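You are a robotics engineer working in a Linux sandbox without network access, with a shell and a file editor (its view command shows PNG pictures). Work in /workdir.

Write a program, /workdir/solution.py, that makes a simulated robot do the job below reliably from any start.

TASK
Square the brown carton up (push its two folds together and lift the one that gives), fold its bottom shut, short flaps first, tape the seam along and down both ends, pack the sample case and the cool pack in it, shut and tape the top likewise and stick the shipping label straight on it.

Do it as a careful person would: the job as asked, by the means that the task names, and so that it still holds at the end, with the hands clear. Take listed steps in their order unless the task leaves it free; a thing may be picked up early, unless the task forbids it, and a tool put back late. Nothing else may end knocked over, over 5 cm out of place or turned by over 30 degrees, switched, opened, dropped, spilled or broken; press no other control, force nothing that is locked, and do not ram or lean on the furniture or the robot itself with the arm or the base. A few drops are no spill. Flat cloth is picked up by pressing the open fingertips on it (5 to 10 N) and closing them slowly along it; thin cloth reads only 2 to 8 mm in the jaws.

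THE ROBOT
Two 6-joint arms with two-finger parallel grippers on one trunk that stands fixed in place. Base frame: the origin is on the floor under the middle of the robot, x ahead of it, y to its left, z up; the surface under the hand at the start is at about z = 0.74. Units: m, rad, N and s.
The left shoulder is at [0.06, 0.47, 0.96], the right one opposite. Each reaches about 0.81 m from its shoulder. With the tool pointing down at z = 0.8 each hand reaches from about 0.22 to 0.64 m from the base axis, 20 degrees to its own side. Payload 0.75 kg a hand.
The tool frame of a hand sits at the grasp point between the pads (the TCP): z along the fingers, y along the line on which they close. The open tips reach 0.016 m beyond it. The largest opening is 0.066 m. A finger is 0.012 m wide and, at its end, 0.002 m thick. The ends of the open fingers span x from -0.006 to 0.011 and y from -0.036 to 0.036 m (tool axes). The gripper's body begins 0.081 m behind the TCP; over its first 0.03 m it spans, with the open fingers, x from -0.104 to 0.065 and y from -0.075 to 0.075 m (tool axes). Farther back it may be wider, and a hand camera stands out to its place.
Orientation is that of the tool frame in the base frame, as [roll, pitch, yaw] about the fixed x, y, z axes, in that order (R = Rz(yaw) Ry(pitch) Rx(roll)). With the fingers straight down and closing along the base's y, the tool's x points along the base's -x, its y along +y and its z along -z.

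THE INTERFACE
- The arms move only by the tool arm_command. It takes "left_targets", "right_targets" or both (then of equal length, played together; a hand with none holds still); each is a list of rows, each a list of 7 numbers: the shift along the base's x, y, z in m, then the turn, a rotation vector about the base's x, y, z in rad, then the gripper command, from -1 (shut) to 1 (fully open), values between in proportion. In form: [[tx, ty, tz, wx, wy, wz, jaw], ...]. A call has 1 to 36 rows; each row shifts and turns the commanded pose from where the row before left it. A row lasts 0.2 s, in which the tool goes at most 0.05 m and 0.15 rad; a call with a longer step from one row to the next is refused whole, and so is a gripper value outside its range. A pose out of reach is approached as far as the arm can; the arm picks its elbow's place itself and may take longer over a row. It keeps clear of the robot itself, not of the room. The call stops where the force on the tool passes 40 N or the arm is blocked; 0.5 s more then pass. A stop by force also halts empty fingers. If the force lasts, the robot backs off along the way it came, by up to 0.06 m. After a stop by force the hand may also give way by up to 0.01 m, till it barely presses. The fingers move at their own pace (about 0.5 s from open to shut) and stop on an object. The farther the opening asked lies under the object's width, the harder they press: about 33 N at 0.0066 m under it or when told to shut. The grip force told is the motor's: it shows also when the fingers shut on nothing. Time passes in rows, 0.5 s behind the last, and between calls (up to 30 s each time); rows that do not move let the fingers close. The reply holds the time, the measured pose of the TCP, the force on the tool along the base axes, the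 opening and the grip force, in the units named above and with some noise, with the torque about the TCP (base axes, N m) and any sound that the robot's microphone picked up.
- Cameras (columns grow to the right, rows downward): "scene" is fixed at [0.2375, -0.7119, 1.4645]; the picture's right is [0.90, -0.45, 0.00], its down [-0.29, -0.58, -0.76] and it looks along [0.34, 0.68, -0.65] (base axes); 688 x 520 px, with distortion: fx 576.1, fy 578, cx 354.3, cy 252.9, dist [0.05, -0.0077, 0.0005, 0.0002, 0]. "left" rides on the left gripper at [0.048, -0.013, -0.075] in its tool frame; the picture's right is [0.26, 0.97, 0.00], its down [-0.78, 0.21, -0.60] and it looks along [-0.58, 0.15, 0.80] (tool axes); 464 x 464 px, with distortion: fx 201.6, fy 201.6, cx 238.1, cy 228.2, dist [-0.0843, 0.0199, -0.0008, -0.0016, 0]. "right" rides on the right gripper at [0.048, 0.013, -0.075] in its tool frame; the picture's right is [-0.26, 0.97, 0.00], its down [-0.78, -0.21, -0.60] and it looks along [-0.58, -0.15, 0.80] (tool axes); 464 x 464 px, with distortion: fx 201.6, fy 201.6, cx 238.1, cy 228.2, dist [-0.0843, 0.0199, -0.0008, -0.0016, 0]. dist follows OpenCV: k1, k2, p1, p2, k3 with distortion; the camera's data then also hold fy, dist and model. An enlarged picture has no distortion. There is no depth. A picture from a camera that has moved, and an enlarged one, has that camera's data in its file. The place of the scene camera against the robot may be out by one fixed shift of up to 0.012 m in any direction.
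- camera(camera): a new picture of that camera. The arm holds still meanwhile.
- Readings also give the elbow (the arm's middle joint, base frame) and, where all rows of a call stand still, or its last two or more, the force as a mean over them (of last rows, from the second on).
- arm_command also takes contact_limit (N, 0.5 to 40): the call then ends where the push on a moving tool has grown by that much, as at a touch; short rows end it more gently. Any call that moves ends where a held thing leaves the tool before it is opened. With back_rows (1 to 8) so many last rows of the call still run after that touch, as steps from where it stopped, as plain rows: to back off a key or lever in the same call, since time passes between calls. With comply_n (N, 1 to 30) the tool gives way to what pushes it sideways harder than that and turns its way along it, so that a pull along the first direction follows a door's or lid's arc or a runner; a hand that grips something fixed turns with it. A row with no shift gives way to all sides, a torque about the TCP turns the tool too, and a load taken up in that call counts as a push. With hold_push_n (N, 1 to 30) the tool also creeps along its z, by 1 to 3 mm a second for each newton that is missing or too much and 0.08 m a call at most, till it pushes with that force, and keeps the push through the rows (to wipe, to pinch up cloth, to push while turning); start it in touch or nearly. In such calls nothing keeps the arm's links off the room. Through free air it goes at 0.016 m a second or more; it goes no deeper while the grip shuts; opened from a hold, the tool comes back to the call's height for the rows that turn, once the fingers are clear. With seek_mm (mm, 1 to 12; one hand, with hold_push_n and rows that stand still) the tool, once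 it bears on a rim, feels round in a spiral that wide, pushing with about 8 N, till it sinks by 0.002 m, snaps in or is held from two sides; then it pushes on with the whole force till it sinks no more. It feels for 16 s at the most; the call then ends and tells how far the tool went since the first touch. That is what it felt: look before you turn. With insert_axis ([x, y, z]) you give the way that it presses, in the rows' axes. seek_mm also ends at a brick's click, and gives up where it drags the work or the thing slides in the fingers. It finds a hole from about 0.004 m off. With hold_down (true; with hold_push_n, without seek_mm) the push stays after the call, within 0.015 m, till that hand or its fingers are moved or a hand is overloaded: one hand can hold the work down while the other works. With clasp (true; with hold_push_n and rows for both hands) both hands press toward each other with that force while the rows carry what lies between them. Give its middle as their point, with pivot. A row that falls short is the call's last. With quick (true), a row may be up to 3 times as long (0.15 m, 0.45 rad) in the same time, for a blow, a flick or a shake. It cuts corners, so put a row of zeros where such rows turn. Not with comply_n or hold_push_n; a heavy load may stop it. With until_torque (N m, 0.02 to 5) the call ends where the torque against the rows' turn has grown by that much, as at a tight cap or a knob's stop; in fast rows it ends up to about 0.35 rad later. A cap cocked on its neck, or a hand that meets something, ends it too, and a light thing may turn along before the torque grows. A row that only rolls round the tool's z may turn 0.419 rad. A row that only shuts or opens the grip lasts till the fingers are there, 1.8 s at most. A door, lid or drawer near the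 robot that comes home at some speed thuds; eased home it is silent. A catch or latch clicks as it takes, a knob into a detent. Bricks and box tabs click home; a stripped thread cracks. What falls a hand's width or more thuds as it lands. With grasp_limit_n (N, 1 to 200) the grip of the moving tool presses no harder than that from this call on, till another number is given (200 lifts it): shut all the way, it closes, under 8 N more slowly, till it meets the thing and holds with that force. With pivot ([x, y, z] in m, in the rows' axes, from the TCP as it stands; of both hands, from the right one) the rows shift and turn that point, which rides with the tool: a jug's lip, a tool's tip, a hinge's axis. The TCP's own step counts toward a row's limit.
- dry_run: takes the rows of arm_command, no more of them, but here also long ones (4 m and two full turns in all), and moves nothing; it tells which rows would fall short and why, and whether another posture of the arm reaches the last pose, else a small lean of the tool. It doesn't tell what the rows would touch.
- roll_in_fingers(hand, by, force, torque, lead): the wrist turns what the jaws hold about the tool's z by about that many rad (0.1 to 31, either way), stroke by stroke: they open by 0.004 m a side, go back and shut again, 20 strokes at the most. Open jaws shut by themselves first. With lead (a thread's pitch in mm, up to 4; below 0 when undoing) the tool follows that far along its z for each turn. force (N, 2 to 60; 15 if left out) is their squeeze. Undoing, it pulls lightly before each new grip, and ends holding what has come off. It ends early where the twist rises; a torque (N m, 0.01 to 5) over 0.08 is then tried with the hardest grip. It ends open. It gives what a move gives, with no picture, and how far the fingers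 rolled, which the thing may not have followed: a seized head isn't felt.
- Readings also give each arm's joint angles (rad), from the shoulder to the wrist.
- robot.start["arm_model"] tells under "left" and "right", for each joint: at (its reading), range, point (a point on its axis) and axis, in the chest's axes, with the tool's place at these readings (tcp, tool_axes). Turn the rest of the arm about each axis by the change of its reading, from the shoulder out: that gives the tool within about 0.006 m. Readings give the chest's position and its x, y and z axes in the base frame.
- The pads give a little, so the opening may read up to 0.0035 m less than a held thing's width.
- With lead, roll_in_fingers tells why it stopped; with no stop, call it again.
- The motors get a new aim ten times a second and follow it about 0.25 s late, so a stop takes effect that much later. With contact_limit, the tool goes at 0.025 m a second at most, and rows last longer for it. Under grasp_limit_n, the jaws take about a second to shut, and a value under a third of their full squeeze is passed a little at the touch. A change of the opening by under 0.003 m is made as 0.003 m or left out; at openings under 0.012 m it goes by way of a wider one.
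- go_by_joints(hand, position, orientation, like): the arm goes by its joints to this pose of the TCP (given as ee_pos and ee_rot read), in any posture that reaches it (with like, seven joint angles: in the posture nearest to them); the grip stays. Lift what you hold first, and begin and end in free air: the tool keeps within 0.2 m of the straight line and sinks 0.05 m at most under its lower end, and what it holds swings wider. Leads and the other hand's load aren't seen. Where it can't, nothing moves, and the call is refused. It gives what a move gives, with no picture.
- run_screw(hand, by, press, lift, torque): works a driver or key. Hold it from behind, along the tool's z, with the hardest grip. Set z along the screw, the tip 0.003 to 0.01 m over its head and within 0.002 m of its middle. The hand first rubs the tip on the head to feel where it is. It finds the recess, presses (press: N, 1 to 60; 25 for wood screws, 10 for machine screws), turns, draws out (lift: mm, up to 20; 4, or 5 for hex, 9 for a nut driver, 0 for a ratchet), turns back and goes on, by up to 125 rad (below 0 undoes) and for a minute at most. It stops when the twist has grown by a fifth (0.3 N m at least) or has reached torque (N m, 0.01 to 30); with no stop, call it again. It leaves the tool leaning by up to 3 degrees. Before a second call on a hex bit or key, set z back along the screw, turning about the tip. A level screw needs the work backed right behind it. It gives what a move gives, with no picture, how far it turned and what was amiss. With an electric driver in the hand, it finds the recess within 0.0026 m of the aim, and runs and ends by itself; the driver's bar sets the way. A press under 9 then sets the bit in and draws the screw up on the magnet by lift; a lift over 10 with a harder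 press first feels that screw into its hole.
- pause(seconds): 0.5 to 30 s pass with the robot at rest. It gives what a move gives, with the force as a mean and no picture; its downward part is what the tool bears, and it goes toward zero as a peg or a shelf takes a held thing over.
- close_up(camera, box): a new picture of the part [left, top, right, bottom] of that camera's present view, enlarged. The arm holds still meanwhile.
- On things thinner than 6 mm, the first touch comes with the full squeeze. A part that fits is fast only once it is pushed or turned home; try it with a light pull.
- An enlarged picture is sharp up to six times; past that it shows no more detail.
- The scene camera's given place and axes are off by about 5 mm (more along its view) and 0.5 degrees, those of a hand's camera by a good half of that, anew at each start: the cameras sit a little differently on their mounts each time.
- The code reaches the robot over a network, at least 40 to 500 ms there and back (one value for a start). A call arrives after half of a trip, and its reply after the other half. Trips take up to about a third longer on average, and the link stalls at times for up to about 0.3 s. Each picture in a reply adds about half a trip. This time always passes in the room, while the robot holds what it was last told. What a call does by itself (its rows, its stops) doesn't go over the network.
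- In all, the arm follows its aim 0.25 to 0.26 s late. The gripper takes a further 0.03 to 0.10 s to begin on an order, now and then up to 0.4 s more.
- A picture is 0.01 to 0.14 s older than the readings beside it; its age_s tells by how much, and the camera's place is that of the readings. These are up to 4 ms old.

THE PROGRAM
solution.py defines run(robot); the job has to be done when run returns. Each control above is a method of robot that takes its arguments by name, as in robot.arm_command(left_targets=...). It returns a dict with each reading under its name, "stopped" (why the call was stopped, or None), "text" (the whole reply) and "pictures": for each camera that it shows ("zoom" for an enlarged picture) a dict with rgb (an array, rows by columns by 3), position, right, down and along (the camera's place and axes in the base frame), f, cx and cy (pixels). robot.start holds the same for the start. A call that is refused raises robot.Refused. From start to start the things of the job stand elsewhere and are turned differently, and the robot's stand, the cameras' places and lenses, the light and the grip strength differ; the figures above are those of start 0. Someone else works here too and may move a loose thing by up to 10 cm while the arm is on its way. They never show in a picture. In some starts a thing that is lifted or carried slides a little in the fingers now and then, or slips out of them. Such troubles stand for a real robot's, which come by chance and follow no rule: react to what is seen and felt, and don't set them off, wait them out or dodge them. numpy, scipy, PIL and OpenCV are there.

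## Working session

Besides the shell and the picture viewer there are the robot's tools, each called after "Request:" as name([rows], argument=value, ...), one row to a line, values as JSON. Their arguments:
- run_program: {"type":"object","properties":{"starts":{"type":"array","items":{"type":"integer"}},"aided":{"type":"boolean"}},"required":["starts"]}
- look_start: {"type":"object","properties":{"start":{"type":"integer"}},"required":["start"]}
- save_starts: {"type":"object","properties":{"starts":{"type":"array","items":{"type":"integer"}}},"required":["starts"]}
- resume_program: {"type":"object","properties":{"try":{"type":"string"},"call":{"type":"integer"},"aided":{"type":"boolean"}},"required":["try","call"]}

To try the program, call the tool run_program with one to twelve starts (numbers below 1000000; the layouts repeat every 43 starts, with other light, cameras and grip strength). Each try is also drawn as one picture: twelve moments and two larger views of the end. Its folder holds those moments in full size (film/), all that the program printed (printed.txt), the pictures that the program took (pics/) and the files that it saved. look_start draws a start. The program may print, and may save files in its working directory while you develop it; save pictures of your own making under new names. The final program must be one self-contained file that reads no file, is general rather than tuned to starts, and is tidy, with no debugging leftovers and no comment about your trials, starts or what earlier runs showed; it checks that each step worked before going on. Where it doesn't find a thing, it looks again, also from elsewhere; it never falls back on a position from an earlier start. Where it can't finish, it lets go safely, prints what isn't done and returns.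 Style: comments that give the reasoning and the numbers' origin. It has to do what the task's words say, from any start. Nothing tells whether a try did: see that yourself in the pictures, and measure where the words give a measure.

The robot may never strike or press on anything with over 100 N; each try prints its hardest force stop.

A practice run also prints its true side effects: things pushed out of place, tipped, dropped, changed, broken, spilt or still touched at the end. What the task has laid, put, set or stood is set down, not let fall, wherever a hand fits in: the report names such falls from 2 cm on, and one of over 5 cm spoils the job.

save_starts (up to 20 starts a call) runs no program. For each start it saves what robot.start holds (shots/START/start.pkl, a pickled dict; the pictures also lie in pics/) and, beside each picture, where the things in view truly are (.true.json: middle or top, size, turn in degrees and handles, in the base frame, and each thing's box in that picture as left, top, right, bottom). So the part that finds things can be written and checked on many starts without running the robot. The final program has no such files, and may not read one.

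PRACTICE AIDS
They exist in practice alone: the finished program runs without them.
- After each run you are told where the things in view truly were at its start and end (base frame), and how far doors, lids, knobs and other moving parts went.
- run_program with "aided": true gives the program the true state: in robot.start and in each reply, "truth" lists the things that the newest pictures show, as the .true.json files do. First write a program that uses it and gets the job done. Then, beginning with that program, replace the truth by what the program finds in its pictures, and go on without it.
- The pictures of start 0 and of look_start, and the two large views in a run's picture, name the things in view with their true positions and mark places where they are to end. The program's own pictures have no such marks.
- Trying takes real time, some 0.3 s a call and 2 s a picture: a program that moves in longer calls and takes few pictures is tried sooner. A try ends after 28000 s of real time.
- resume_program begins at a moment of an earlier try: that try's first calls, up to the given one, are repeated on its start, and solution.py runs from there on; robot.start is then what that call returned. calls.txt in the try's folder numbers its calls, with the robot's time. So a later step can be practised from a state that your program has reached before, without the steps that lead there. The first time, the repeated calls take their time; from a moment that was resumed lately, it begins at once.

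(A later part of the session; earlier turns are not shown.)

```bash
cd /workdir && cat src/40_cell.py src/50_carton.py
```

```text
# ---------------------------------------------------------------- finding things and getting to them

CAMERAS = ('scene',) + HANDS
CAMERA = V(0.048, 0, -0.075)
# Outermost points of the gripper's body in tool axes: finger rail, the block opposite the camera, camera, wrist.
BODY = V(*[(x, s * y, z) for s in (-1, 1) for x, y, z in (
    (0.02, 0.075, -0.081), (-0.02, 0.075, -0.081), (0, 0.075, -0.111), (-0.104, 0.025, -0.081), (-0.06, 0.025, -0.081),
    (-0.104, 0.025, -0.13), (0.065, 0.025, -0.065), (0.065, 0.025, -0.11), (0.03, 0.035, -0.15), (-0.03, 0.035, -0.15))])
FOREARM_RADIUS = 0.04
# Boxes (pose, half size) that are always there: the table and the trunk.
ROOM = [(placed(0.72, 0, 0.24, 0), V(0.5, 1, 0.5)), (placed(-0.03, 0, 0.41, 0), V(0.2, 0.35, 0.4))]
# Ways of looking at something, unlike each other: tilt, azimuth from the arm's own direction, roll (degrees).
GAZES = [(35, -45, 180), (20, 0, 90), (40, 45, 180), (30, 0, -90), (45, 0, 180), (40, -40, 120), (40, 40, -120),
         (10, 0, 180), (55, 0, 180), (50, -30, 0), (50, 30, 0)]
SWEEP = [V(x, y, TABLE) for y in (-0.1, 0.2, -0.45) for x in (0.55, 0.35)]
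ROOMY = 0.25            # a margin this wide, in rad of a joint or in tenths of a metre, is as good as any


def gaze(target, distance, R):
    """The tool pose whose camera looks along R's z at the target, in the part of the picture beyond the fingers."""
    tool = R @ ry(rad(16))
    return Pose(target - distance * R[:, 2] - tool @ CAMERA, tool, OPEN)


HOME = {h: gaze(V(0.38, y, TABLE), 0.4, lean(25, azimuth, -1)) for h, y, azimuth in (('left', 0.09, -50), ('right', -0.27, 50))}


def leaflet(foot):
    """The room that the leaflet may take up, leaning back from a line along the table."""
    return Pose(V(foot, -0.25, TABLE), ry(rad(26))) @ placed(0.1, 0, 0.15, 0), V(0.1, 0.35, 0.15)


def other(h):
    return HANDS[1 - HANDS.index(h)]


def apart(a, b):
    """How far the rim of a thing as large as the carton has moved between two poses."""
    return norm(a.p - b.p) + 0.1 * norm(rotvec(a.R @ b.R.T))


class Cell(Rig):
    """The robot with its cameras, and what it knows of the things on the table."""

    def __init__(self, robot):
        super().__init__(robot)
        self.optics = Optics(self.arm, {h: self.raw(h).inv() @ given_pose(robot.start['pictures'][h]) for h in HANDS})
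        self.carton, self.gun, self.label = Carton('carton'), Gun('tape gun'), Label('shipping label')
        self.pack = Item('cool pack', 'blue', (0.14, 0.052, 0.034), 0.006)
        self.case = Item('sample case', 'orange', (0.13, 0.052, 0.054), 0.0025)
        self.things = [self.carton, self.pack, self.case, self.gun, self.label]
        self.fixtures = ROOM + [leaflet(0.6)]
        self.gazes = 0

    # ---- keeping clear

    def cloud(self, h, q, jaw, tips=True):
        """Points on the arm and on what it holds, with the room that each needs around it."""
        arm = self.arm[h]
        half, (_, joints, _) = (jaw + 1) * 0.0165, arm.chain(q)
        points = [BODY, [(x, s * (half + y), z) for s in (-1, 1) for x, y, z in (
            (-0.015, 0.028, -0.06), (0.035, 0.028, -0.06), (-0.012, 0.018, -0.03), (0.02, 0.018, -0.03), (0.004, 0, TIP))[:4 + tips]]]
        if arm.held and tips:
            thing, grasp = arm.held
            points += [grasp.inv() @ block(V(*middle), V(*size)) for middle, size in thing.boxes]
        points = arm.tool(q) @ np.vstack(points)
        forearm = joints[3] + np.linspace(0, 0.8, 5)[:, None] * (joints[2] - joints[3])
        return np.vstack([points, forearm]), np.r_[np.zeros(len(points)), np.full(5, FOREARM_RADIUS)]

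    def gaps(self, clouds, skip=()):
        """For each cloud, its distance from the room and from the things that are not skipped."""
        skip = list(skip) + [arm.held[0] for arm in self.arm.values() if arm.held]
        boxes = self.fixtures + [box for thing in self.things if thing.seen and thing not in skip for box in thing.bounds()]
        points, radii = map(np.array, zip(*clouds))
        beyond = np.array([np.abs((points - pose.p) @ pose.R) - half for pose, half in boxes])
        return (np.linalg.norm(np.maximum(beyond, 0), axis=-1) + np.minimum(beyond.max(-1), 0) - radii).min(axis=(0, 2))

    def rate(self, h, way, skip=()):
        """The least margin along a way, and the joint angles to begin it in. Only the fingertips, what they hold
        and the skipped things may touch anything."""
        arm, way = self.arm[h], dense(way)
        first = arm.solve(way[0])
        qs, margin = max((arm.follow(way, q) for q in (first, flipped(first))),
                         key=lambda t: min(t[1], ROOMY) - 0.02 * (t[0][0, 4] * arm.q[4] < 0))
        jaws = [arm.goal.jaw if pose.jaw is None else pose.jaw for pose in way]
        gap = self.gaps([self.cloud(h, q, jaw, tips=False) for q, jaw in zip(qs, jaws)], skip).min()
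        return min(margin, 10 * gap, ROOMY), qs[0]

    def travel(self, h, pose, q=None):
        """Go to a pose in free air by the first of some routes that keeps clear of everything."""
        arm, partner = self.arm[h], self.arm[other(h)]
        q = self.rate(h, [pose])[1] if q is None else q
        jaw = arm.goal.jaw if pose.jaw is None else pose.jaw
        neighbour, radii = self.cloud(partner.name, partner.q, partner.goal.jaw)
        home, best = arm.solve(HOME[h]), (-np.inf, None)

        def rising(q, steps):
            return [q] + [np.clip(arm.solve(arm.tool(q).but(shift=0.05 * k * Z), q), Q_LOW + 0.1, Q_HIGH - 0.1) for k in range(1, steps + 1)]

        for via, (up, down) in product(([], [home], [flipped(home)]), sorted(product((0, 1, 2, 4), (0, 1, 3)), key=sum)):
            stops = rising(arm.q, up) + via + rising(q, down)[::-1]
            qs = [arm.q] + [a + (b - a) * k / n for a, b in zip(stops, stops[1:])
                            for n in [int(np.abs(b - a).max() / 0.08) + 1] for k in range(1, n + 1)]
            clouds = [self.cloud(h, w, jaw) for w in qs]
            gaps = np.minimum(self.gaps(clouds), [(cdist(p, neighbour) - r[:, None] - radii).min() - 0.02 for p, r in clouds])
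            # Close to its ends a route need be no clearer than they are.
            along = np.r_[0, np.cumsum([np.abs(b[0] - a[0]).max() for a, b in zip(clouds, clouds[1:])])]
            needed = np.minimum(0.025, np.minimum(gaps[0] + 0.1 * along, gaps[-1] + 0.1 * (along[-1] - along))) - 0.004
            best = max(best, ((gaps - needed).min(), qs), key=lambda t: t[0])
            if best[0] >= 0:
                break
        if best[0] < -0.025:
            raise Trouble('there is no free way for the %s hand' % h)
        if not self.swing(h, best[1][1:], jaw):
            raise Trouble('the %s hand was stopped on its way' % h)
        self.trim(h)

    def rest(self, *hands):
        for h in hands:
            if apart(self.goal(h), HOME[h]) > 0.03:
                self.travel(h, HOME[h].but(jaw=self.goal(h).jaw if self.arm[h].held else OPEN))

    # ---- looking

    def view(self, name):
        return View(self.optics, name, self.call('camera', camera=name)['pictures'][name])

    def view_from_elsewhere(self, h, target, distance=0.3):
        """A picture of the target from the next place that the hand can get to, or None."""
        bearing = deg(np.arctan2(*(target - self.arm[h].shoulder)[1::-1]))
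        for _ in GAZES:
            tilt, azimuth, roll = GAZES[self.gazes % len(GAZES)]
            pose = gaze(target, distance, lean(tilt, bearing + azimuth) @ rz(rad(roll)))
            margin, q = self.rate(h, [pose])
            self.gazes += 1
            points = self.cloud(h, q, OPEN)[0]
            partner = self.arm[other(h)]
            if margin > 0.15 and points[:, 2].min() > TABLE + 0.11 and self.gaps([self.cloud(h, q, OPEN)])[0] > 0.03 \
                    and cdist(points, self.cloud(partner.name, partner.q, OPEN)[0]).min() > 0.1:
                self.travel(h, pose, q)
                return self.view(h)
        return None

    def measure(self, thing, views, reaches=(20, 12, 8, 5, 3, 3)):
        """Fit a thing to the pictures, where it is expected or else wherever it shows. Tells if that worked."""
        def guesses():
            yield from [thing.x] * thing.seen
            yield from search(thing.shape, thing.x, views, thing.x[2] + thing.turns)

        for guess in guesses():
            fit = Fit(thing.shape, guess, thing.loose, views, reaches)
            if fit.share >= thing.least_share and fit.met >= 30 and fit.spread[2] < rad(2.5):
                thing.x, thing.seen = fit.x, True
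                self.optics.learn(fit)
                return True
        return False

    def look(self, thing, cameras=CAMERAS):
        return self.measure(thing, [self.view(name) for name in cameras])

    def find(self, thing, cameras=CAMERAS):
        """Look from where the cameras are, then from around the thing's last place, then all over the table.
        Tells if the first look was enough."""
        if self.look(thing, cameras):
            return True
        for target in [thing.pose.p] * 2 * thing.seen + SWEEP:
            views = []
            for h in HANDS:
                if not self.arm[h].held:
                    views.append(self.view_from_elsewhere(h, target))
                    self.rest(h)
            views = [view for view in views if view] + [self.view('scene')]
            if self.measure(thing, views) or any(self.measure(thing, [view]) for view in views[:-1]):
                return False
        raise Trouble('the %s is not to be found' % thing.name)

    def survey(self):
        """Find everything. The flat carton, seen by each hand in several postures, shows the cameras' faults."""
        for _ in range(3):
            self.rest(*HANDS)
            views = [self.view(name) for name in CAMERAS]
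            rough = (30, 30, 20, 12, 8, 5, 3, 3)
            if not any(self.measure(self.carton, [view], rough) for view in views):
                self.find(self.carton)
            for h in HANDS:
                own = list(filter(None, [self.view_from_elsewhere(h, self.carton.pose.p) for _ in range(3)]))
                self.rest(h)
                views += own
                # The fingers in the picture show where the camera sits on the hand.
                eye = self.optics.eye[h]
                eye.mount = eye.told
                shifts = [Fit(lambda x: fingers(view.carrier.but(shift=view.carrier.R @ x), self.width(h)), ZERO, [0.003] * 3,
                              [view], (12, 8, 5, 3, 3), in_hand=True).x for view in views if view.eye is eye]
                eye.mount = eye.told.but(shift=-np.median(shifts, 0))
            self.optics.forget()
            if self.measure(self.carton, views, rough):
                break
        else:
            raise Trouble('the pictures of the carton do not agree')
        for thing in self.things[1:]:
            if not self.measure(thing, views):
                self.find(thing)
        self.furnish()

    def furnish(self):
        """The tray lies under the two items, and the leaflet stands behind the line of the label feeder."""
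        tray = placed(*(self.pack.x[:2] + self.case.x[:2]) / 2, TABLE, self.case.x[2]), V(0.09, 0.11, 0.016)
        self.fixtures = ROOM + [leaflet(max(0.61, self.label.x[0])), tray]

    def approach(self, thing, origin, cameras=CAMERAS, **options):
        """Each hand has options, {choice: way}, the ways given in the axes origin(). It goes to the beginning of
        the best one and looks again, until the thing is found where it was expected. Tells the choices."""
        self.rest(*[h for h in HANDS if h not in options and not self.arm[h].held and not self.goal(h).push.any()])
        for _ in range(4):
            before, chosen = origin(), {}
            for h, ways in options.items():
                rated = {choice: self.rate(h, [before @ pose for pose in way], [thing]) for choice, way in ways.items()}
                # Among those with room enough, the earlier and the nearer ones are preferred.
                costs = [0.004 * k + 0.003 * np.abs(q - self.arm[h].q).max() - min(margin, 0.18) for k, (margin, q) in enumerate(rated.values())]
                chosen[h] = list(rated)[int(np.argmin(costs))]
                margin, q = rated[chosen[h]]
                if margin < 0:
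                    raise Trouble('the %s hand has no room to get at the %s' % (h, thing.name))
                self.travel(h, before @ ways[chosen[h]][0], q)
            if self.find(thing, cameras) and apart(before, origin()) < 0.02:
                return chosen
        raise Trouble('the %s does not stay where it is seen' % thing.name)


# ---------------------------------------------------------------- opening, turning and shifting the carton

# Where the carton is closed and taped, its seam pointing at the robot: farther off the gun does not reach the far
# wall, nearer by it has no room between the near wall and the trunk.
BENCH = placed(0.385, -0.135, TABLE, rad(-2))


def stop_at(x, z, tilt, force=0):
    """The shut left fingers as a stop at the left fold, in the axes of the flat carton."""
    return tip_at(V(x, 0, z), lean(tilt, 0, -1), SHUT, force * X)


def claw_at(x, z, push=ZERO):
    """The outer finger of the open right hand at the right fold. It leans, as the fold opens only under an edge."""
    R = lean(22, 180) @ rz(-SQUARE)
    return tip_at(V(x, 0, z) - 0.033 * R[:, 1] * np.sign(R[0, 1]), R, OPEN, push)


def lifting(hinge, corner, slide=0, squeeze=0, down=0, beyond=0):
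    """The claw on the arc of the right fold: it pushes toward the left fold, and along the wall to stay hooked in."""
    wall = V(np.cos(rad(corner)), 0, np.sin(rad(corner)))
    x, _, z = hinge + slide * X + (WIDTH + beyond) * wall
    return claw_at(x, z, -squeeze * unit(LENGTH * X + WIDTH * wall) - down * wall)


def squaring_ways():
    """For each distance that the carton may slide to make room for the left hand, the ways of both hands."""
    hinge = V(0.1, 0, 0.004)
    return {slide: dict(left=[stop_at(-0.12, 0.09, 20), stop_at(-0.118, 0.002, 20), stop_at(slide - 0.115, 0.014, 50),
                              stop_at(slide - 0.13, 0.05, 48), stop_at(slide - 0.17, 0.12, 45)],
                        right=[claw_at(0.265, 0.09), claw_at(0.265, 0.002), lifting(hinge, 40), lifting(hinge, 92, slide),
                               lifting(hinge, 134, slide)]) for slide in (0.08, 0.11, 0.04, 0)}


def turning_path(start, end, corners):
    """Poses from one stance to another, with the lowest corner just off the table in between."""
    between = [start.toward(end, f) for f in np.linspace(0, 1, 7)]
    return [start] + [pose.but(shift=(TABLE + 0.015 - (pose @ corners)[:, 2].min()) * Z) for pose in between] + [end]


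class CartonWork(Cell):

    def clearance(self, spots):
        """How far the carton would be from the other things at these spots; what is lower than 15 mm does not count."""
        outline = np.vstack([corners for _, corners in self.carton.shape(self.carton.x)])
        low, high = [f(self.carton.spot.inv() @ outline, 0) for f in (np.min, np.max)]
        rim = V(*[(x, y, 0.015) for x in np.linspace(low[0], high[0], 7) for y in np.linspace(low[1], high[1], 7)])
        return self.gaps([(spot @ rim, np.zeros(len(rim))) for spot in spots], [self.carton]).min()

    def squaring_room(self, spot):
        """The margin that the hands have for squaring the carton at a spot, and the slide that gives it."""
        return max(((min(self.rate(h, [spot @ pose for pose in way], [self.carton])[0] for h, way in ways.items()), slide)
                    for slide, ways in squaring_ways().items()), key=lambda t: min(t[0], 0.12))

    def lay_out(self):
        """Drag the flat carton to where both hands have room to work on it, unless it lies there."""
        here, best = self.carton.spot, (-np.inf, None)
        spots = [placed(x, here.p[1] + dy, TABLE, rad(yaw)) for x in (0.35, 0.375, 0.4, 0.425)
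                 for dy in (0, -0.02, 0.02, -0.045, 0.045) for yaw in range(-100, -59, 10)]
        for spot in [here] + sorted(spots, key=lambda s: apart(s, placed(0.375, here.p[1], TABLE, rad(-80)))):
            if spot is here or self.clearance(dense([here, spot], 4)[1:]) > 0.005:
                best = max(best, (self.squaring_room(spot)[0] + 0.02 * (spot is here), spot), key=lambda t: t[0])
                if best[0] > 0.12:
                    break
        for _ in range(3):
            if apart(self.carton.spot, best[1]) > 0.012:
                self.drag(best[1])

    def drag(self, spot):
        """The fingertips grip card better than the table does, so it follows them; open, they turn it too."""
        carton = self.carton
        bearing = deg(np.arctan2(*(carton.pose.p - self.arm['right'].shoulder)[1::-1]) - carton.x[2])
        presses = {(tilt, y): tip_at(V(WIDTH / 2, y, 0.012), lean(tilt, bearing, -1), OPEN) for y in (0, -0.04) for tilt in (10, 25, 35)}
        chosen = self.approach(carton, lambda: carton.spot, right={
            choice: [press.but(shift=0.09 * Z), press, carton.spot.inv() @ spot @ press] for choice, press in presses.items()})
        press = presses[chosen['right']]
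        self.settle(dict(right=carton.spot @ press.but(shift=0.015 * Z)))
        self.move(dict(right=[carton.spot @ press, carton.spot @ press.but(push=-14 * Z)]), step=0.005)
        self.bear(dict(right=[carton.spot.toward(spot, f) @ press.but(push=-14 * Z) for f in (0.2, 0.6, 1, 1)]), 6)
        self.move(dict(right=[spot @ press, spot @ press.but(shift=0.09 * Z)]))
        carton.put(spot)
        self.find(carton)

    def square(self):
        """Push the two folds together and lift the right one, then fold it well over so that it springs back square."""
        carton = self.carton
        self.lay_out()
        slide = self.squaring_room(carton.spot)[1]
        self.approach(carton, lambda: carton.spot, **{h: {slide: way} for h, way in squaring_ways()[slide].items()})
        spot = carton.spot

        def go(step, **ways):
            if not self.move({h: [spot @ pose for pose in way] for h, way in ways.items()}, step=step):
                raise Trouble('the carton jams as it is opened')

        def off(h, pose):
            return spot.inv() @ self.read(h).p - pose.p

        # The folds are only 7 mm thick, so each hand feels for the table.
        self.settle(dict(left=spot @ stop_at(-0.118, 0.02, 20), right=spot @ claw_at(0.265, 0.02)))
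        self.move(dict(left=spot @ stop_at(-0.118, -0.012, 20)), contact_limit=4)
        low = off('left', stop_at(0, 0, 20))[2]
        self.move(dict(right=spot @ claw_at(0.265, -0.012)), contact_limit=4)
        floor = off('right', claw_at(0, 0))[2]
        if max(abs(low), abs(floor)) > 0.007:
            raise Trouble('the fingers did not come down on the table beside the carton')
        go(0.005, left=[stop_at(-0.118, low + 0.01, 20)], right=[claw_at(0.265, floor + 0.02)])
        self.trim(*HANDS)
        # Met above its hinge while the left one is met below, the right fold is the one that gives.
        self.settle(dict(left=spot @ stop_at(-0.118, low, 20), right=spot @ claw_at(0.26, floor + 0.009)), step=0.005)
        go(0.005, right=[claw_at(0.228, floor + 0.009)])
        x, hinge = off('left', stop_at(0, 0, 20))[0], V(off('right', claw_at(0, 0))[0] - WIDTH, 0, floor + 0.004)
        go(0.03, left=[stop_at(x, low, 20, 6)], right=[lifting(hinge, 2, 0, 8)])
        go(0.005, left=[stop_at(x, low, 20, 13)], right=[lifting(hinge, 10, 0, 15)])
        go(0.01, left=[stop_at(x, low, 20, 11), stop_at(x, low, 20, 4)], right=[lifting(hinge, 20, 0, 13), lifting(hinge, 40, 0, 5, 2)])
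        # The left hand leans out of the rising wall's way.
        go(0.01, left=[stop_at(x + slide * k / 5.5, low + 0.005 + 0.001 * k, 20 + 4 * k, 2) for k in range(1, 6)],
           right=[lifting(hinge, 40 + 8 * k, slide * k / 5.5, 2, 4) for k in range(1, 6)])
        go(0.005, left=[stop_at(x + slide, 0.014, 50, 3)], right=[lifting(hinge, 92, slide, 2, 7)])
        go(0.015, left=squaring_ways()[slide]['left'][-2:] + [stop_at(slide - 0.22, 0.24, 30)],
           right=[lifting(hinge, corner, slide, 1, 8) for corner in (98, 103)])
        go(0.01, right=[lifting(hinge, corner, slide, 1, 5) for corner in (110, 118, 126, 134)])
        self.pause(8)       # the creases set with time
        go(0.01, right=[lifting(hinge, corner, slide, beyond=beyond) for corner, beyond in (
            (126, 0.002), (116, 0.003), (106, 0.004), (96, 0.006), (86, 0.012), (76, 0.03), (72, 0.08))])
        carton.put(spot.but(shift=spot.R @ X * (slide - 0.007)))
        carton.expect(corner=(90, 20))
        self.find(carton)
        if abs(carton.x[3] - SQUARE) > rad(20):
            raise Trouble('the carton has not opened up square')

    def turn(self, stance, spots, wall):
        """Clasp the carton between the shut fingertips of both hands and give it a quarter turn into a new stance,
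        at the first of the spots that leaves the hands room. wall is the one that faces left."""
        carton = self.carton
        (box, half), = carton.bounds()
        corners = carton.pose.inv() @ box @ block(ZERO, half)
        outward = dict(left=OUTWARD[wall], right=-OUTWARD[wall])

        def path(spot):
            return turning_path(carton.pose, carton.frame(np.r_[spot.p[:2], spot.yaw, carton.x[3:]], stance), corners)

        def clasps(h, spot):
            # The fingers point at the wall's middle and, half way through the turn, downward.
            n, poses = outward[h], path(spot)
            down = frame(n, x=-poses[len(poses) // 2].R[2])[:, 0]
            for slant, swing, side in product((35, 25, 45), (0, -15, 15, -30, 30), (-1, 1)):
                toward = rot(n * rad(swing)) @ down
                R = frame(toward * np.sin(rad(slant)) - n * np.cos(rad(slant)), x=side * toward)
                if slant < 40 or side < 0:
                    yield tip_at(n * (REACH[wall] + BOARD / 2 + 0.006 * np.sin(rad(slant))) - 0.01 * Z * (wall == LEFT), R)

        def way(h, clasp, spot):
            clear, poses = clasp.but(shift=0.03 * outward[h]), path(spot)
            return [(poses[0] @ clear).but(shift=0.06 * Z), poses[0] @ clear] + [pose @ clasp for pose in poses[::2]] + [poses[-1] @ clear]

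        best = (-np.inf, None, None)
        for spot in spots:
            if self.clearance([spot]) > 0:
                rated = {h: max(((self.rate(h, way(h, c, spot), [carton])[0], c) for c in clasps(h, spot)), key=lambda t: min(t[0], 0.15))
                         for h in HANDS}
                best = max(best, (min(room for room, _ in rated.values()), spot, rated), key=lambda t: t[0])
                if best[0] > 0.1:
                    break
        _, spot, rated = best
        if not rated:
            raise Trouble('there is no room to turn the carton')
        clasp = {h: rated[h][1] for h in HANDS}
        self.approach(carton, lambda: carton.pose, **{h: {0: [carton.pose.inv() @ p for p in way(h, clasp[h], spot)]} for h in HANDS})
        poses = path(spot)
        self.settle({h: [poses[0] @ clasp[h].but(shift=gap * outward[h]) for gap in (0.03, 0.015)] for h in HANDS})
        # 6 N hold the carton against turning between the tips; more would shear it.
        pressed = {h: clasp[h].but(push=-6 * outward[h]) for h in HANDS}
        self.move({h: poses[0] @ pressed[h] for h in HANDS}, step=0.005)
        self.move({h: [pose @ pressed[h] for pose in poses[1:]] for h in HANDS}, step=0.012, turn=0.07)
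        self.move({h: [poses[-1] @ clasp[h].but(shift=gap * outward[h]) for gap in (0, 0.03)] for h in HANDS}, step=0.01)
        carton.put(spot)
        carton.expect(stance)
        self.rest(*HANDS)

    def bottom_up(self):
        carton = self.carton
        here = placed(*carton.pose.p[:2], TABLE, carton.x[2])
        self.turn('legs', [here] + [here.toward(placed(0.37, y, TABLE, rad(-85)), 0.7) for y in (here.p[1], -0.13)], NEAR)
        carton.expect(corner=(90, 10), upper=(0, 2), lower=(0, 1))
        self.find(carton)

    def stand_up(self, stance):
        """One of the two quarter turns, toward the robot, that bring the taped bottom down."""
        carton = self.carton
        self.turn(stance, [placed(0.39, y, TABLE, 0) for y in (-0.13, -0.11, -0.15, -0.09, -0.17, -0.07, -0.19, -0.05)], LEFT)
        if stance == 'over':
            carton.expect('upright', upper=(0, 3), lower=(90, 0.5))
        self.find(carton)

    def shift(self, flap, spots, lift):
        """Take the carton through some spots by one of its standing flaps."""
        carton, n = self.carton, OUTWARD[flap]
        pinches = {(tilt, side): Pose(n * REACH[flap] + 0.04 * Z, rot(n * rad(tilt)) @ frame(-Z, y=side * n), jaw_for(0.035))
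                   for tilt in (0, 20, -20) for side in (1, -1)}

        def path():
            return [spot.but(shift=(carton.rim.p[2] - TABLE + lift) * Z) for spot in dense([carton.spot] + spots, 2)]

        pinch = pinches[self.approach(carton, lambda: carton.rim, right={
            choice: [pinch.but(shift=0.07 * Z), pinch] + [carton.rim.inv() @ pose @ pinch for pose in path()[::2]]
            for choice, pinch in pinches.items()})['right']]
        self.settle(dict(right=carton.rim @ pinch), step=0.015)
        self.grip('right', SHUT, grasp_limit_n=20)
        self.move(dict(right=[pose @ pinch.but(jaw=SHUT) for pose in path()]), step=0.012, turn=0.08)
        carton.put(spots[-1])
        self.settle(dict(right=carton.rim @ pinch.but(jaw=SHUT)), step=0.01)
        self.grip('right', pinch.jaw)
        self.move(dict(right=carton.rim @ pinch.but(shift=0.08 * Z)))
        self.find(carton)

    def bring(self, goal):
        """On its legs the carton is lifted by a long flap and turned where it has room; upright it is slid by a short one."""
        carton = self.carton
        for _ in range(4):
            if norm(carton.x[:2] - goal.p[:2]) < 0.01 and abs(carton.x[2] - goal.yaw) < rad(3):
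                return
            if carton.stance == 'upright':
                self.shift(NEAR, [goal], 0)
            elif abs(carton.x[2] - goal.yaw) < rad(20):
                self.shift(RIGHT, [goal], 0.015)
            else:
                turns = [[placed(*goal.p + dy * Y, a) for a in (carton.x[2], goal.yaw)] for dy in (0, 0.03, -0.03, 0.06, -0.06)]
                self.shift(RIGHT, max(turns, key=lambda spots: self.clearance(dense(spots, 6))) + [goal], 0.02)
        raise Trouble('the carton does not stay in its place')
```

```bash
cd /workdir && cat src/60_flaps.py src/65_packing.py src/70_tape.py src/75_label.py src/85_job.py
```

```text
# ---------------------------------------------------------------- folding the flaps
# Poses are in the axes of the carton's rim. A flap springs back by four tenths of the angle that it was folded to.

LONG_FLAP = dict(left=LEFT, right=RIGHT)


def on_flap(flap, angle, radius, R, force=0, gap=0, aside=ZERO, face=1):
    """Shut fingertips on the outer (1) or inner face of a flap that is folded in by an angle, at a radius from its hinge."""
    n, a = OUTWARD[flap], rad(angle)
    hinge = n * REACH[flap] - BOARD * Z * (flap in (NEAR, FAR)) + aside
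    along, out = Z * np.cos(a) - n * np.sin(a), face * (n * np.cos(a) + Z * np.sin(a))
    return tip_at(hinge + radius * along + out * (BOARD / 2 + gap + 0.006 * abs(R[:, 0] @ out)), R, SHUT, -force * out)


def folding_force(angle):
    """A crease resists with up to 0.3 N m."""
    return np.interp(angle, (-20, 10, 40, 100, 137), (1, 2, 3.5, 5, 7))


def on_near_flap(azimuth, loaded, angle, gap=0):
    """The sample case stops this flap at 116 degrees."""
    angle = min(angle, 116) if loaded else angle
    radius = 0.045 if loaded else np.interp(angle, (70, 137), (0.045, 0.035))
    R = lean(np.interp(angle, (10, 128), (50, 46 if loaded else 36)), azimuth, -1)
    return on_flap(NEAR, angle, radius, R, folding_force(angle) * (not gap), gap, (0.02 if loaded else -0.01) * Y)


def on_far_flap(tilt, angle, gap=0):
    R = lean(np.interp(angle, (0, 70), (tilt, 15)), 90) @ rz(-SQUARE)
    return on_flap(FAR, angle, 0.045, R, folding_force(angle) * (not gap), gap)


def on_long_flap(h, azimuth, angle, gap=0):
    R = lean(np.interp(angle, (-35, 90), (55, 40)), azimuth)
    return on_flap(LONG_FLAP[h], angle, np.interp(angle, (0, 90), (0.062, 0.05)), R, folding_force(angle) * (not gap), gap, -0.01 * X)


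class FlapWork(CartonWork):

    def on_rim(self, **ways):
        return {h: [self.carton.rim @ pose for pose in way] for h, way in ways.items()}

    def splay(self):
        """Bend the long flaps outward: the gripper is wider than the room between them."""
        carton = self.carton

        def inside(h, R, angle, radius, force=0, gap=0):
            return on_flap(LONG_FLAP[h], -angle, radius, R, force, gap, -0.045 * X, face=-1)

        def way(h, R):
            return [inside(h, R, *s) for s in ((0, 0.12, 0, 0.022), (0, 0.06, 0, 0.022), (10, 0.06, 1, 0.008), (30, 0.058, 2),
                                               (50, 0.055, 2), (68, 0.055, 3), (50, 0.06), (35, 0.07, 0, 0.005), (25, 0.14))]

        leans = dict(left=[(36, -65), (42, -65), (36, -50), (26, -65), (32, -90)], right=[(30, 90), (36, 75)])
        chosen = self.approach(carton, lambda: carton.rim, **{h: {c: way(h, lean(*c)) for c in leans[h]} for h in HANDS})
        ways = self.on_rim(**{h: way(h, lean(*chosen[h])) for h in HANDS})
        self.settle({h: ways[h][:2] for h in HANDS}, step=0.012)
        self.move({h: ways[h][2:6] for h in HANDS}, step=0.008)
        self.pause(6)
        self.move({h: ways[h][6:] for h in HANDS}, step=0.015)
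        carton.expect(upper=((0, 0, -32, -32), (3, 3, 15, 15)))
        self.find(carton)
        if carton.upper[LEFT:].max() > -15:
            raise Trouble('a long flap has not been bent outward')

    def fold_short_flaps(self, loaded):
        """Both at once, so that the pushes cancel, and as deep as they go, so that they stay nearly shut.
        The near flap of the packed carton does not go deep enough for that, so the left hand stays on it."""
        carton = self.carton
        angles = (10, 25, 40, 55, 70, 85, 100, 115, 128, 137, 137)
        on = dict(left=lambda choice, *a: on_near_flap(choice, loaded, *a), right=on_far_flap)
        aside = dict(left=V(-0.02, 0.02, 0.04), right=V(0.005, -0.06, 0.04))
        chosen = self.approach(carton, lambda: carton.rim, **{h: {
            c: [on[h](c, 0, 0.022).but(shift=aside[h]), on[h](c, 0, 0.022)] + [on[h](c, a) for a in angles[::3]] for c in choices}
            for h, choices in dict(left=(-18, -26, -35), right=(25, 32, 40)).items()})
        self.settle(self.on_rim(**{h: [on[h](chosen[h], 0, 0.022)] for h in HANDS}))
        if not self.bear(self.on_rim(**{h: [on[h](chosen[h], a) for a in angles] for h in HANDS}), 5):
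            raise Trouble('a short flap jams')
        leaving = self.on_rim(**{h: [on[h](chosen[h], *s) for s in ((100, 0.001), (80, 0.01), (70, 0.03), (75, 0.09))] for h in HANDS})
        if loaded:
            self.move(dict(left=self.goal('left').but(push=-18 * Z)), step=0.005)
        self.pause(12)
        self.move({h: leaving[h] for h in HANDS[loaded:]}, step=0.012)
        carton.expect(upper=((110 if loaded else 84, 84, *carton.upper[LEFT:]), (5, 5, 5, 5)))
        return leaving['left']

    def fold_long_flaps(self, hands, press):
        """Fold them shut and keep pressing on them. The hand that is not named holds the carton meanwhile."""
        carton = self.carton

        def way(h, azimuth):
            start = carton.upper[LONG_FLAP[h]]
            return [on_long_flap(h, azimuth, start, 0.05).but(shift=0.04 * Z), on_long_flap(h, azimuth, start, 0.02)] + [
                on_long_flap(h, azimuth, angle) for angle in np.linspace(start + 12, 88, 7)]

        azimuths = dict(left=(-75, -60), right=(90, 75))
        chosen = self.approach(carton, lambda: carton.rim, **{h: {a: way(h, a) for a in azimuths[h]} for h in hands})
        ways = self.on_rim(**{h: way(h, chosen[h]) for h in hands})
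        self.settle({h: ways[h][1] for h in hands})
        self.bear({h: ways[h][2:] for h in hands}, 4)
        self.move(self.on_rim(**{h: [on_long_flap(h, chosen[h], 90).but(push=-press * Z)] for h in hands}), step=0.005)
        for h in hands:
            if self.read(h).p[2] > self.goal(h).p[2] + 0.012:
                raise Trouble('the %s long flap does not shut' % h)
            carton.x[4 + LONG_FLAP[h]] = SQUARE

    def close(self, loaded):
        carton = self.carton
        leaving = self.fold_short_flaps(loaded)
        if loaded:
            self.fold_long_flaps(['right'], 15)
            self.move(dict(left=leaving), step=0.012)
            self.fold_long_flaps(['left'], 8)
        else:
            self.fold_long_flaps(HANDS, 8)
        self.pause(10)
        self.move(self.on_rim(**{h: [on_long_flap(h, 82 * -self.arm[h].side, *s) for s in ((70, 0.001), (50, 0.001), (35, 0.06))]
                                 for h in HANDS}), step=0.012)
        carton.expect(corner=(90, 1), upper=((86, 86, 50, 50), (2, 2, 15, 15)))
        self.find(carton)
        if carton.upper[LEFT:].min() < 30:
            raise Trouble('a long flap stands open')


# ---------------------------------------------------------------- packing

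# The left hand cannot reach into the carton and the right one not the tray, so things change hands on the table here.
RELAY = V(0.275, -0.11)
BEHIND_RELAY = placed(0.47, -0.135, TABLE, 0)
FLOOR = HEIGHT - 0.0065         # below the rim


class Packing(FlapWork):

    def hold(self, h, thing, grasp, weight=2.0, middle=ZERO, point=ZERO):
        arm = self.arm[h]
        arm.held, arm.load, arm.point = (thing, grasp), (weight, grasp.inv() @ middle), grasp.inv() @ point

    def release(self, h, width):
        arm = self.arm[h]
        arm.held, arm.load, arm.point = None, (0.0, ZERO), TIP * Z
        self.grip(h, jaw_for(width))

    def measure_held(self, h, spread):
        """See how the thing in a hand has slid and turned. spread: how far it may have, in the tool's axes."""
        arm, view = self.arm[h], self.view(h)
        thing, grasp = arm.held
        fit = Fit(lambda d: thing.shape_at(view.carrier @ nudged(d) @ grasp.inv()), np.zeros(6), spread, [view],
                  (40, 30, 20, 12, 8, 5, 3), in_hand=True)
        if fit.share >= 0.5:
            grasp = grasp @ nudged(fit.x).inv()
            arm.held, arm.point = (thing, grasp), nudged(fit.x) @ arm.point
        return fit.share >= 0.5

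    def carry(self, h, item, grasps, goal, approach, opening):
        """Take an item by one of the grasps, either way round, and set it down at the goal, coming from that far above."""
        def holding():
            if not 2 * item.half[1] - 0.006 < self.width(h) < 2 * item.half[1] + 0.004:
                self.release(h, 0.066)
                raise Trouble('the %s is not in the %s hand' % (item.name, h))

        above, options = goal.but(shift=approach * goal.R[:, 2]), {}
        for (k, grasp), turn in product(enumerate(grasps), (0, np.pi)):
            take = placed(0, 0, 0, turn) @ grasp.but(jaw=OPEN)
            options[k, turn] = [take.but(shift=0.08 * Z), take]
            if self.rate(h, [above @ grasp, goal @ grasp], [item, self.carton])[0] < 0:
                del options[k, turn]
        if not options:
            raise Trouble('the %s hand does not reach where the %s is to go' % (h, item.name))
        k, turn = self.approach(item, lambda: item.pose, (h,), **{h: options})[h]
        item.x[2] += turn
        take = item.pose @ grasps[k].but(jaw=OPEN)
        self.settle({h: take.but(shift=0.035 * Z)})
        self.settle({h: take}, step=0.01)
        self.grip(h, SHUT, grasp_limit_n=20)
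        holding()
        self.hold(h, item, grasps[k].but(jaw=SHUT))
        self.move({h: take.but(shift=0.035 * Z, jaw=SHUT)}, step=0.015)
        holding()
        self.travel(h, above @ self.arm[h].held[1], self.rate(h, [above @ grasps[k], goal @ grasps[k]], [self.carton])[1])
        holding()
        self.measure_held(h, (0.006, 0.0005, 0.006, 0.01, 0.15, 0.01))
        grasp = self.arm[h].held[1]
        self.settle({h: [above @ grasp, above.toward(goal, 1 - 0.02 / approach) @ grasp]}, step=0.015)
        self.move({h: goal @ grasp}, step=0.005)
        holding()
        self.release(h, opening)
        self.move({h: above.but(shift=0.03 * goal.R[:, 2]) @ grasp.but(jaw=jaw_for(opening))}, step=0.02)

    def relay(self, item):
        goal = placed(*RELAY, TABLE + item.half[2], -SQUARE)
        self.rest('right')
        self.carry('left', item, [Pose((item.half[2] - 0.008) * Z, lean(tilt, 0, side)) for side in (-1, 1) for tilt in (25, 35, 45)],
                   goal, 0.04, 0.066)
        item.put(goal)
        item.x[3] = TABLE
        self.rest('left')

    def stow(self, item, x, y, roll):
        """With a roll the hand leans away from the wall that the item goes next to."""
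        self.find(self.carton)
        goal = self.carton.rim @ Pose(V(x, y, item.half[2] + item.half[1] * np.sin(rad(roll)) - FLOOR), rx(rad(roll)))
        self.carry('right', item, [Pose((item.half[2] - 0.002) * Z, lean(0, 0, -1))], goal, 0.185, 0.06)
        item.put(goal)
        item.x[3] = self.carton.rim.p[2] - FLOOR
        self.look(item, ('right',))
        self.things.remove(item)


# ---------------------------------------------------------------- taping
# The gun stands on its edge in the plane of the seam and is drawn toward the robot: up the far wall, along the top,
# down the near wall. Its slope is the angle of the handle from the upright, toward the far end.

GUN_GRASP = Pose(V(-0.042, -0.017, -0.008), lean(0, 0, -1), SHUT)
GUN_SLIP = (0.005, 0.0005, 0.003, 0.02, 0.1, 0.12)
WALL = LENGTH / 2 + BOARD + 0.0124      # where the roller's axis is when it touches a short wall


def standing_up(lying, turn):
    """Poses that stand the gun on its edge while its nose rests on the table; lifted flat, it pivots in the fingers.
    A turn about the nose keeps the wrist off its limit."""
    nose, roller = Gun.roller - 0.029 * Z, drum(*Gun.roller[:2], 0.012, -0.029, 0.026)
    poses = [Pose(lying @ nose - R @ nose, R) for f in np.linspace(0, 1, 7)
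             for R in [lying.R @ rz(rad(turn * f)) @ ry(rad(30 * f)) @ rx(rad(80 * f))]]
    return [pose.but(shift=(TABLE - (pose @ roller)[:, 2].min()) * Z) for pose in poses]


class Taping(Packing):

    def hold_gun(self, grasp, lifted):
        self.hold('right', self.gun, grasp, 3.0 if lifted else 2.0, 0.03 * X if lifted else grasp.p, Gun.roller)

    def take_gun(self):
        gun, take = self.gun, GUN_GRASP.but(jaw=jaw_for(0.05))
        ways = {turn: [gun.pose.inv() @ pose @ GUN_GRASP for pose in standing_up(gun.pose, turn)] for turn in (0, -15, -30, -45, -60)}
        self.gun_turn = self.approach(gun, lambda: gun.pose, ('right',), right={
            turn: [take.but(shift=0.1 * Z), take] + way[::2] + [way[-1].but(shift=0.1 * Z)] for turn, way in ways.items()})['right']
        self.settle(dict(right=[gun.pose @ take.but(shift=0.04 * Z), gun.pose @ take]), step=0.02)
        self.grip('right', SHUT, grasp_limit_n=200)
        if not 0.017 < self.width('right') < 0.026:
            raise Trouble('the handle of the tape gun is not between the fingers')
        self.hold_gun(GUN_GRASP, False)
        self.move(dict(right=[gun.pose @ pose for pose in ways[self.gun_turn]]), step=0.02, turn=0.08)
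        self.hold_gun(GUN_GRASP, True)
        self.move(dict(right=self.goal('right').but(shift=0.1 * Z)))
        self.measure_held('right', GUN_SLIP)

    def return_gun(self):
        gun, poses = self.gun, standing_up(self.gun.pose, self.gun_turn)[::-1]

        def way():
            return [pose @ self.arm['right'].held[1] for pose in [poses[0].but(shift=0.1 * Z)] + poses]

        self.travel('right', way()[0], self.rate('right', way())[1])
        self.measure_held('right', GUN_SLIP)
        way = way()
        self.settle(dict(right=way[1].but(shift=0.02 * Z)))
        self.move(dict(right=way[1]), step=0.005)
        self.hold_gun(self.arm['right'].held[1], False)
        self.move(dict(right=way[2:]), step=0.02, turn=0.08)
        self.release('right', 0.055)
        self.move(dict(right=self.goal('right').but(shift=0.1 * Z)))
        self.find(gun, ('right',))

    def gun_at(self, x, z, slope, push=(0, 0), twist=0):
        """The tool's pose for the roller's axis at (x, z) from the rim. The handle gives in the fingers, so against
        a wall the hand twists on by some degrees. It makes up for a slip by turning only in the gun's plane."""
        grasp, rim = self.arm['right'].held[1], self.carton.rim
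        seam = placed(*(rim @ V(x, 0, z)), np.clip(rim.yaw, rad(-5), 0))
        gun = ry(-rad(slope)) @ np.column_stack([-Z, X, -Y])
        R = seam.R @ gun @ rz(rotvec(grasp.R @ GUN_GRASP.R.T)[2]) @ GUN_GRASP.R
        return Pose(seam.p - R @ (grasp.inv() @ Gun.roller), rot(seam.R @ Y * rad(twist)) @ R, SHUT, seam.R @ V(push[0], 0, push[1]))

    def run_tape(self):
        carton, at = self.carton, self.gun_at
        tilt = 48 if carton.stance == 'legs' else 42

        def straddle(z, force=0, back=0):
            return tip_at(V(-0.078, 0, z + 0.006 * np.sin(rad(tilt))), lean(tilt, -28), OPEN, V(back, 0, -force))

        def beside(z, force=0, y=0.03):
            return tip_at(V(0.02, y, z + 0.0045), lean(48, -75, -1), SHUT, -force * Z)

        def go(step, **ways):
            if not self.move({**ways, **self.on_rim(**{h: ways[h] for h in ways if h == 'left'})}, step=step, turn=0.06):
                raise Trouble('the tape gun is caught')

        # With a finger on each, the left hand holds the long flaps shut and the carton in its place.
        self.approach(carton, lambda: carton.rim, ('scene', 'left'), left={0: [straddle(0.1), straddle(0)]})
        self.settle(self.on_rim(left=[straddle(0.055)]))
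        go(0.005, left=[straddle(z, force) for z, force in ((0.025, 3), (0.012, 6), (0.003, 8), (0.002, 14))])
        if self.read('left').p[2] > self.goal('left').p[2] + 0.008:
            raise Trouble('the long flaps do not shut')
        carton.expect(upper=(90, 1))
        self.look(carton, ('scene', 'left'))
        way = [at(0.145, -0.04, -10).but(shift=-0.1 * Y), at(0.14, -0.05, -10), at(WALL, -0.05, -10, twist=20), at(WALL, 0, -10, twist=20), at(0.1, 0.014, -3),
               at(-0.035, 0.014, 5), at(-0.1, 0.014, 47), at(-0.125, -0.06, 55, twist=-20), at(-WALL, -0.06, 28)]
        self.travel('right', way[0], self.rate('right', way, [carton])[1])
        self.settle(dict(right=[at(0.142, -0.055, -10), at(0.133, -0.05, -10)]), step=0.015)
        self.measure_held('right', GUN_SLIP)
        twist = np.interp(self.reply['right_gripper_force'], (20, 26, 33), (17, 10, 5))
        go(0.005, right=[at(WALL, -0.05, -10), at(WALL, -0.05, -10, (-4, 0), twist)], left=[straddle(0.002, 14), straddle(0.002, 14, 3)])
        go(0.005, right=[at(WALL, 0.001, -10, (-4, 0), twist + 2)])
        # The roller cannot climb round an edge under load, so it is lifted round.
        go(0.005, right=[at(WALL, 0.003, -10), at(WALL, 0.02, -5)], left=[straddle(0.002, 14)])
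        self.measure_held('right', GUN_SLIP)
        self.settle(dict(right=at(0.1, 0.02, -3)))
        go(0.004, right=[at(0.1, 0.014, -3), at(0.098, 0.014, -3, (-1, -7))])
        go(0.008, right=[at(0.07, 0.014, 5, (0, -7)), at(-0.035, 0.014, 5, (0, -7))])
        # The tape holds the flaps now; the left hand makes way and holds the carton from the side.
        self.move(self.on_rim(left=[straddle(0.002), straddle(0.04), straddle(0.08).but(shift=0.14 * Y, jaw=SHUT)]))
        go(0.008, right=[at(-0.07, 0.014, 25, (0, -7)), at(-0.095, 0.014, 40, (0, -6), -twist / 2)])
        way = self.on_rim(left=[beside(0.08, y=0.12), beside(0.02), beside(0)])['left']
        self.travel('left', way[0], self.rate('left', way, [carton])[1])
        self.settle(dict(left=way[1]))
        go(0.005, left=[beside(0.002), beside(0.002, 16)])
        go(0.004, right=[at(-0.104, 0.014, 40, (0, -6), -twist / 2)])
        go(0.005, right=[at(-0.106, 0.018, 43), at(-0.13, 0.016, 55)])
        self.measure_held('right', GUN_SLIP)
        go(0.005, right=[at(-0.128, -0.005, 55), at(-WALL, -0.007, 55), at(-WALL, -0.008, 55, (4, 0), -twist)])
        go(0.005, right=[at(-WALL, -0.06, 55, (4, 0), -twist)])
        # Raising the handle brings the blade against the wall.
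        for slope in (42, 36, 30, 25, 20):
            if not self.heard('snap'):
                go(0.03, right=[at(-WALL, -0.06, slope, (3, 0), 2 - twist)])
        self.move(dict(right=[at(-0.15, -0.05, 30), at(-0.15, 0.1, 25)]), step=0.015)
        self.move(self.on_rim(left=[beside(0.002), beside(0.03), beside(0.1, y=0.15)]))


# ---------------------------------------------------------------- the label

def label_pinch(pitch, azimuth):
    """The left fingers above and below the label's near left corner, which overhangs the feeder."""
    return Pose(V(-0.049, 0.038, 0), lean(90 - pitch, azimuth) @ rz(SQUARE), SHUT)


class Labelling(Taping):

    def peel_label(self):
        label = self.label

        def way(pitch, azimuth):
            pinch = label_pinch(pitch, azimuth).but(jaw=jaw_for(0.03))
            back = pinch.but(shift=-0.04 * pinch.R[:, 2])
            return [back.but(shift=0.06 * Z), back, pinch] + [
                pinch.but(shift=V(x, 0, z), jaw=SHUT) for x, z in ((-0.005, 0.012), (-0.015, 0.03), (-0.03, 0.07), (-0.04, 0.11))]

        pitch, self.azimuth = self.approach(label, lambda: label.pose, ('scene', 'left'), left={
            (p, a): way(p, a) for a in (-75, -60, -45, -30) for p in (10, 16, 22)})['left']
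        way = [label.pose @ pose for pose in way(pitch, self.azimuth)]
        self.settle(dict(left=way[1]))
        self.settle(dict(left=way[2]), step=0.01)
        self.grip('left', SHUT, grasp_limit_n=20)
        self.move(dict(left=way[3:]), step=0.006)

    def stick_label(self):
        carton, pinch = self.carton, label_pinch(4, self.azimuth)
        self.find(carton)
        place = carton.rim @ placed(0, 0.02, BOARD / 2, 0)

        def held(x, z):
            return place @ pinch.but(shift=V(x, 0, z))

        def dab(x, y, z, force=0):
            return place @ tip_at(V(x, y, z + 0.002), lean(30, 90), SHUT, -force * Z)

        self.travel('left', held(0.013, 0.09), self.rate('left', [held(0.013, 0.09), held(0, 0.014)], [carton])[1])
        self.settle(dict(left=held(0.013, 0.05)))
        # The far end droops and lands first; drawing back as the hand sinks lays the rest without a buckle.
        self.move(dict(left=[held(0.012, 0.036), held(0.005, 0.025), held(0.001, 0.014)]), step=0.004)
        self.travel('right', dab(0.045, 0, 0.06), self.rate('right', [dab(0.045, 0, 0.06), dab(0.045, 0, 0), dab(-0.045, 0, 0)], [carton])[1])
        self.settle(dict(right=dab(0.045, 0, 0.015)))
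        self.move(dict(right=[dab(0.045, 0, 0), dab(0.045, 0, 0, 6)]), step=0.005)
        self.grip('left', jaw_for(0.012))
        pose = self.goal('left')
        self.move(dict(left=[pose.but(shift=-0.05 * pose.R[:, 2]), pose.but(shift=0.05 * Z - 0.1 * pose.R[:, 2])]), step=0.008)
        # Stroking would drag the carton along, so the label is dabbed down strip by strip.
        self.move(dict(right=[dab(x, 0, z, force) for x in np.linspace(0.045, -0.05, 7)
                              for z, force in ((0.008, 0), (0, 0), (0, 6), (0, 0), (0.008, 0))][3:] + [dab(-0.05, -0.05, 0.08)]), step=0.008)


class Job(Labelling):
    def steps(self):
        tape = [('take gun', self.take_gun), ('tape', self.run_tape), ('return gun', self.return_gun)]
        return [('find the things', self.survey), ('square the carton', self.square), ('turn it bottom up', self.bottom_up),
                ('place it', self.bring, BENCH), ('splay', self.splay), ('fold the bottom shut', self.close, False), *tape,
                ('tip', self.stand_up, 'end'), ('stand up', self.stand_up, 'over'), ('splay', self.splay),
                ('make room', self.bring, BEHIND_RELAY),
                ('relay pack', self.relay, self.pack), ('stow pack', self.stow, self.pack, 0, 0.04, 15),
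                ('relay case', self.relay, self.case), ('stow case', self.stow, self.case, -0.025, -0.018, 0),
                ('place it', self.bring, placed(*BENCH.p, 0)), ('fold the top shut', self.close, True), *tape,
                ('peel', self.peel_label), ('stick', self.stick_label), ('rest', self.rest, *HANDS)]
```

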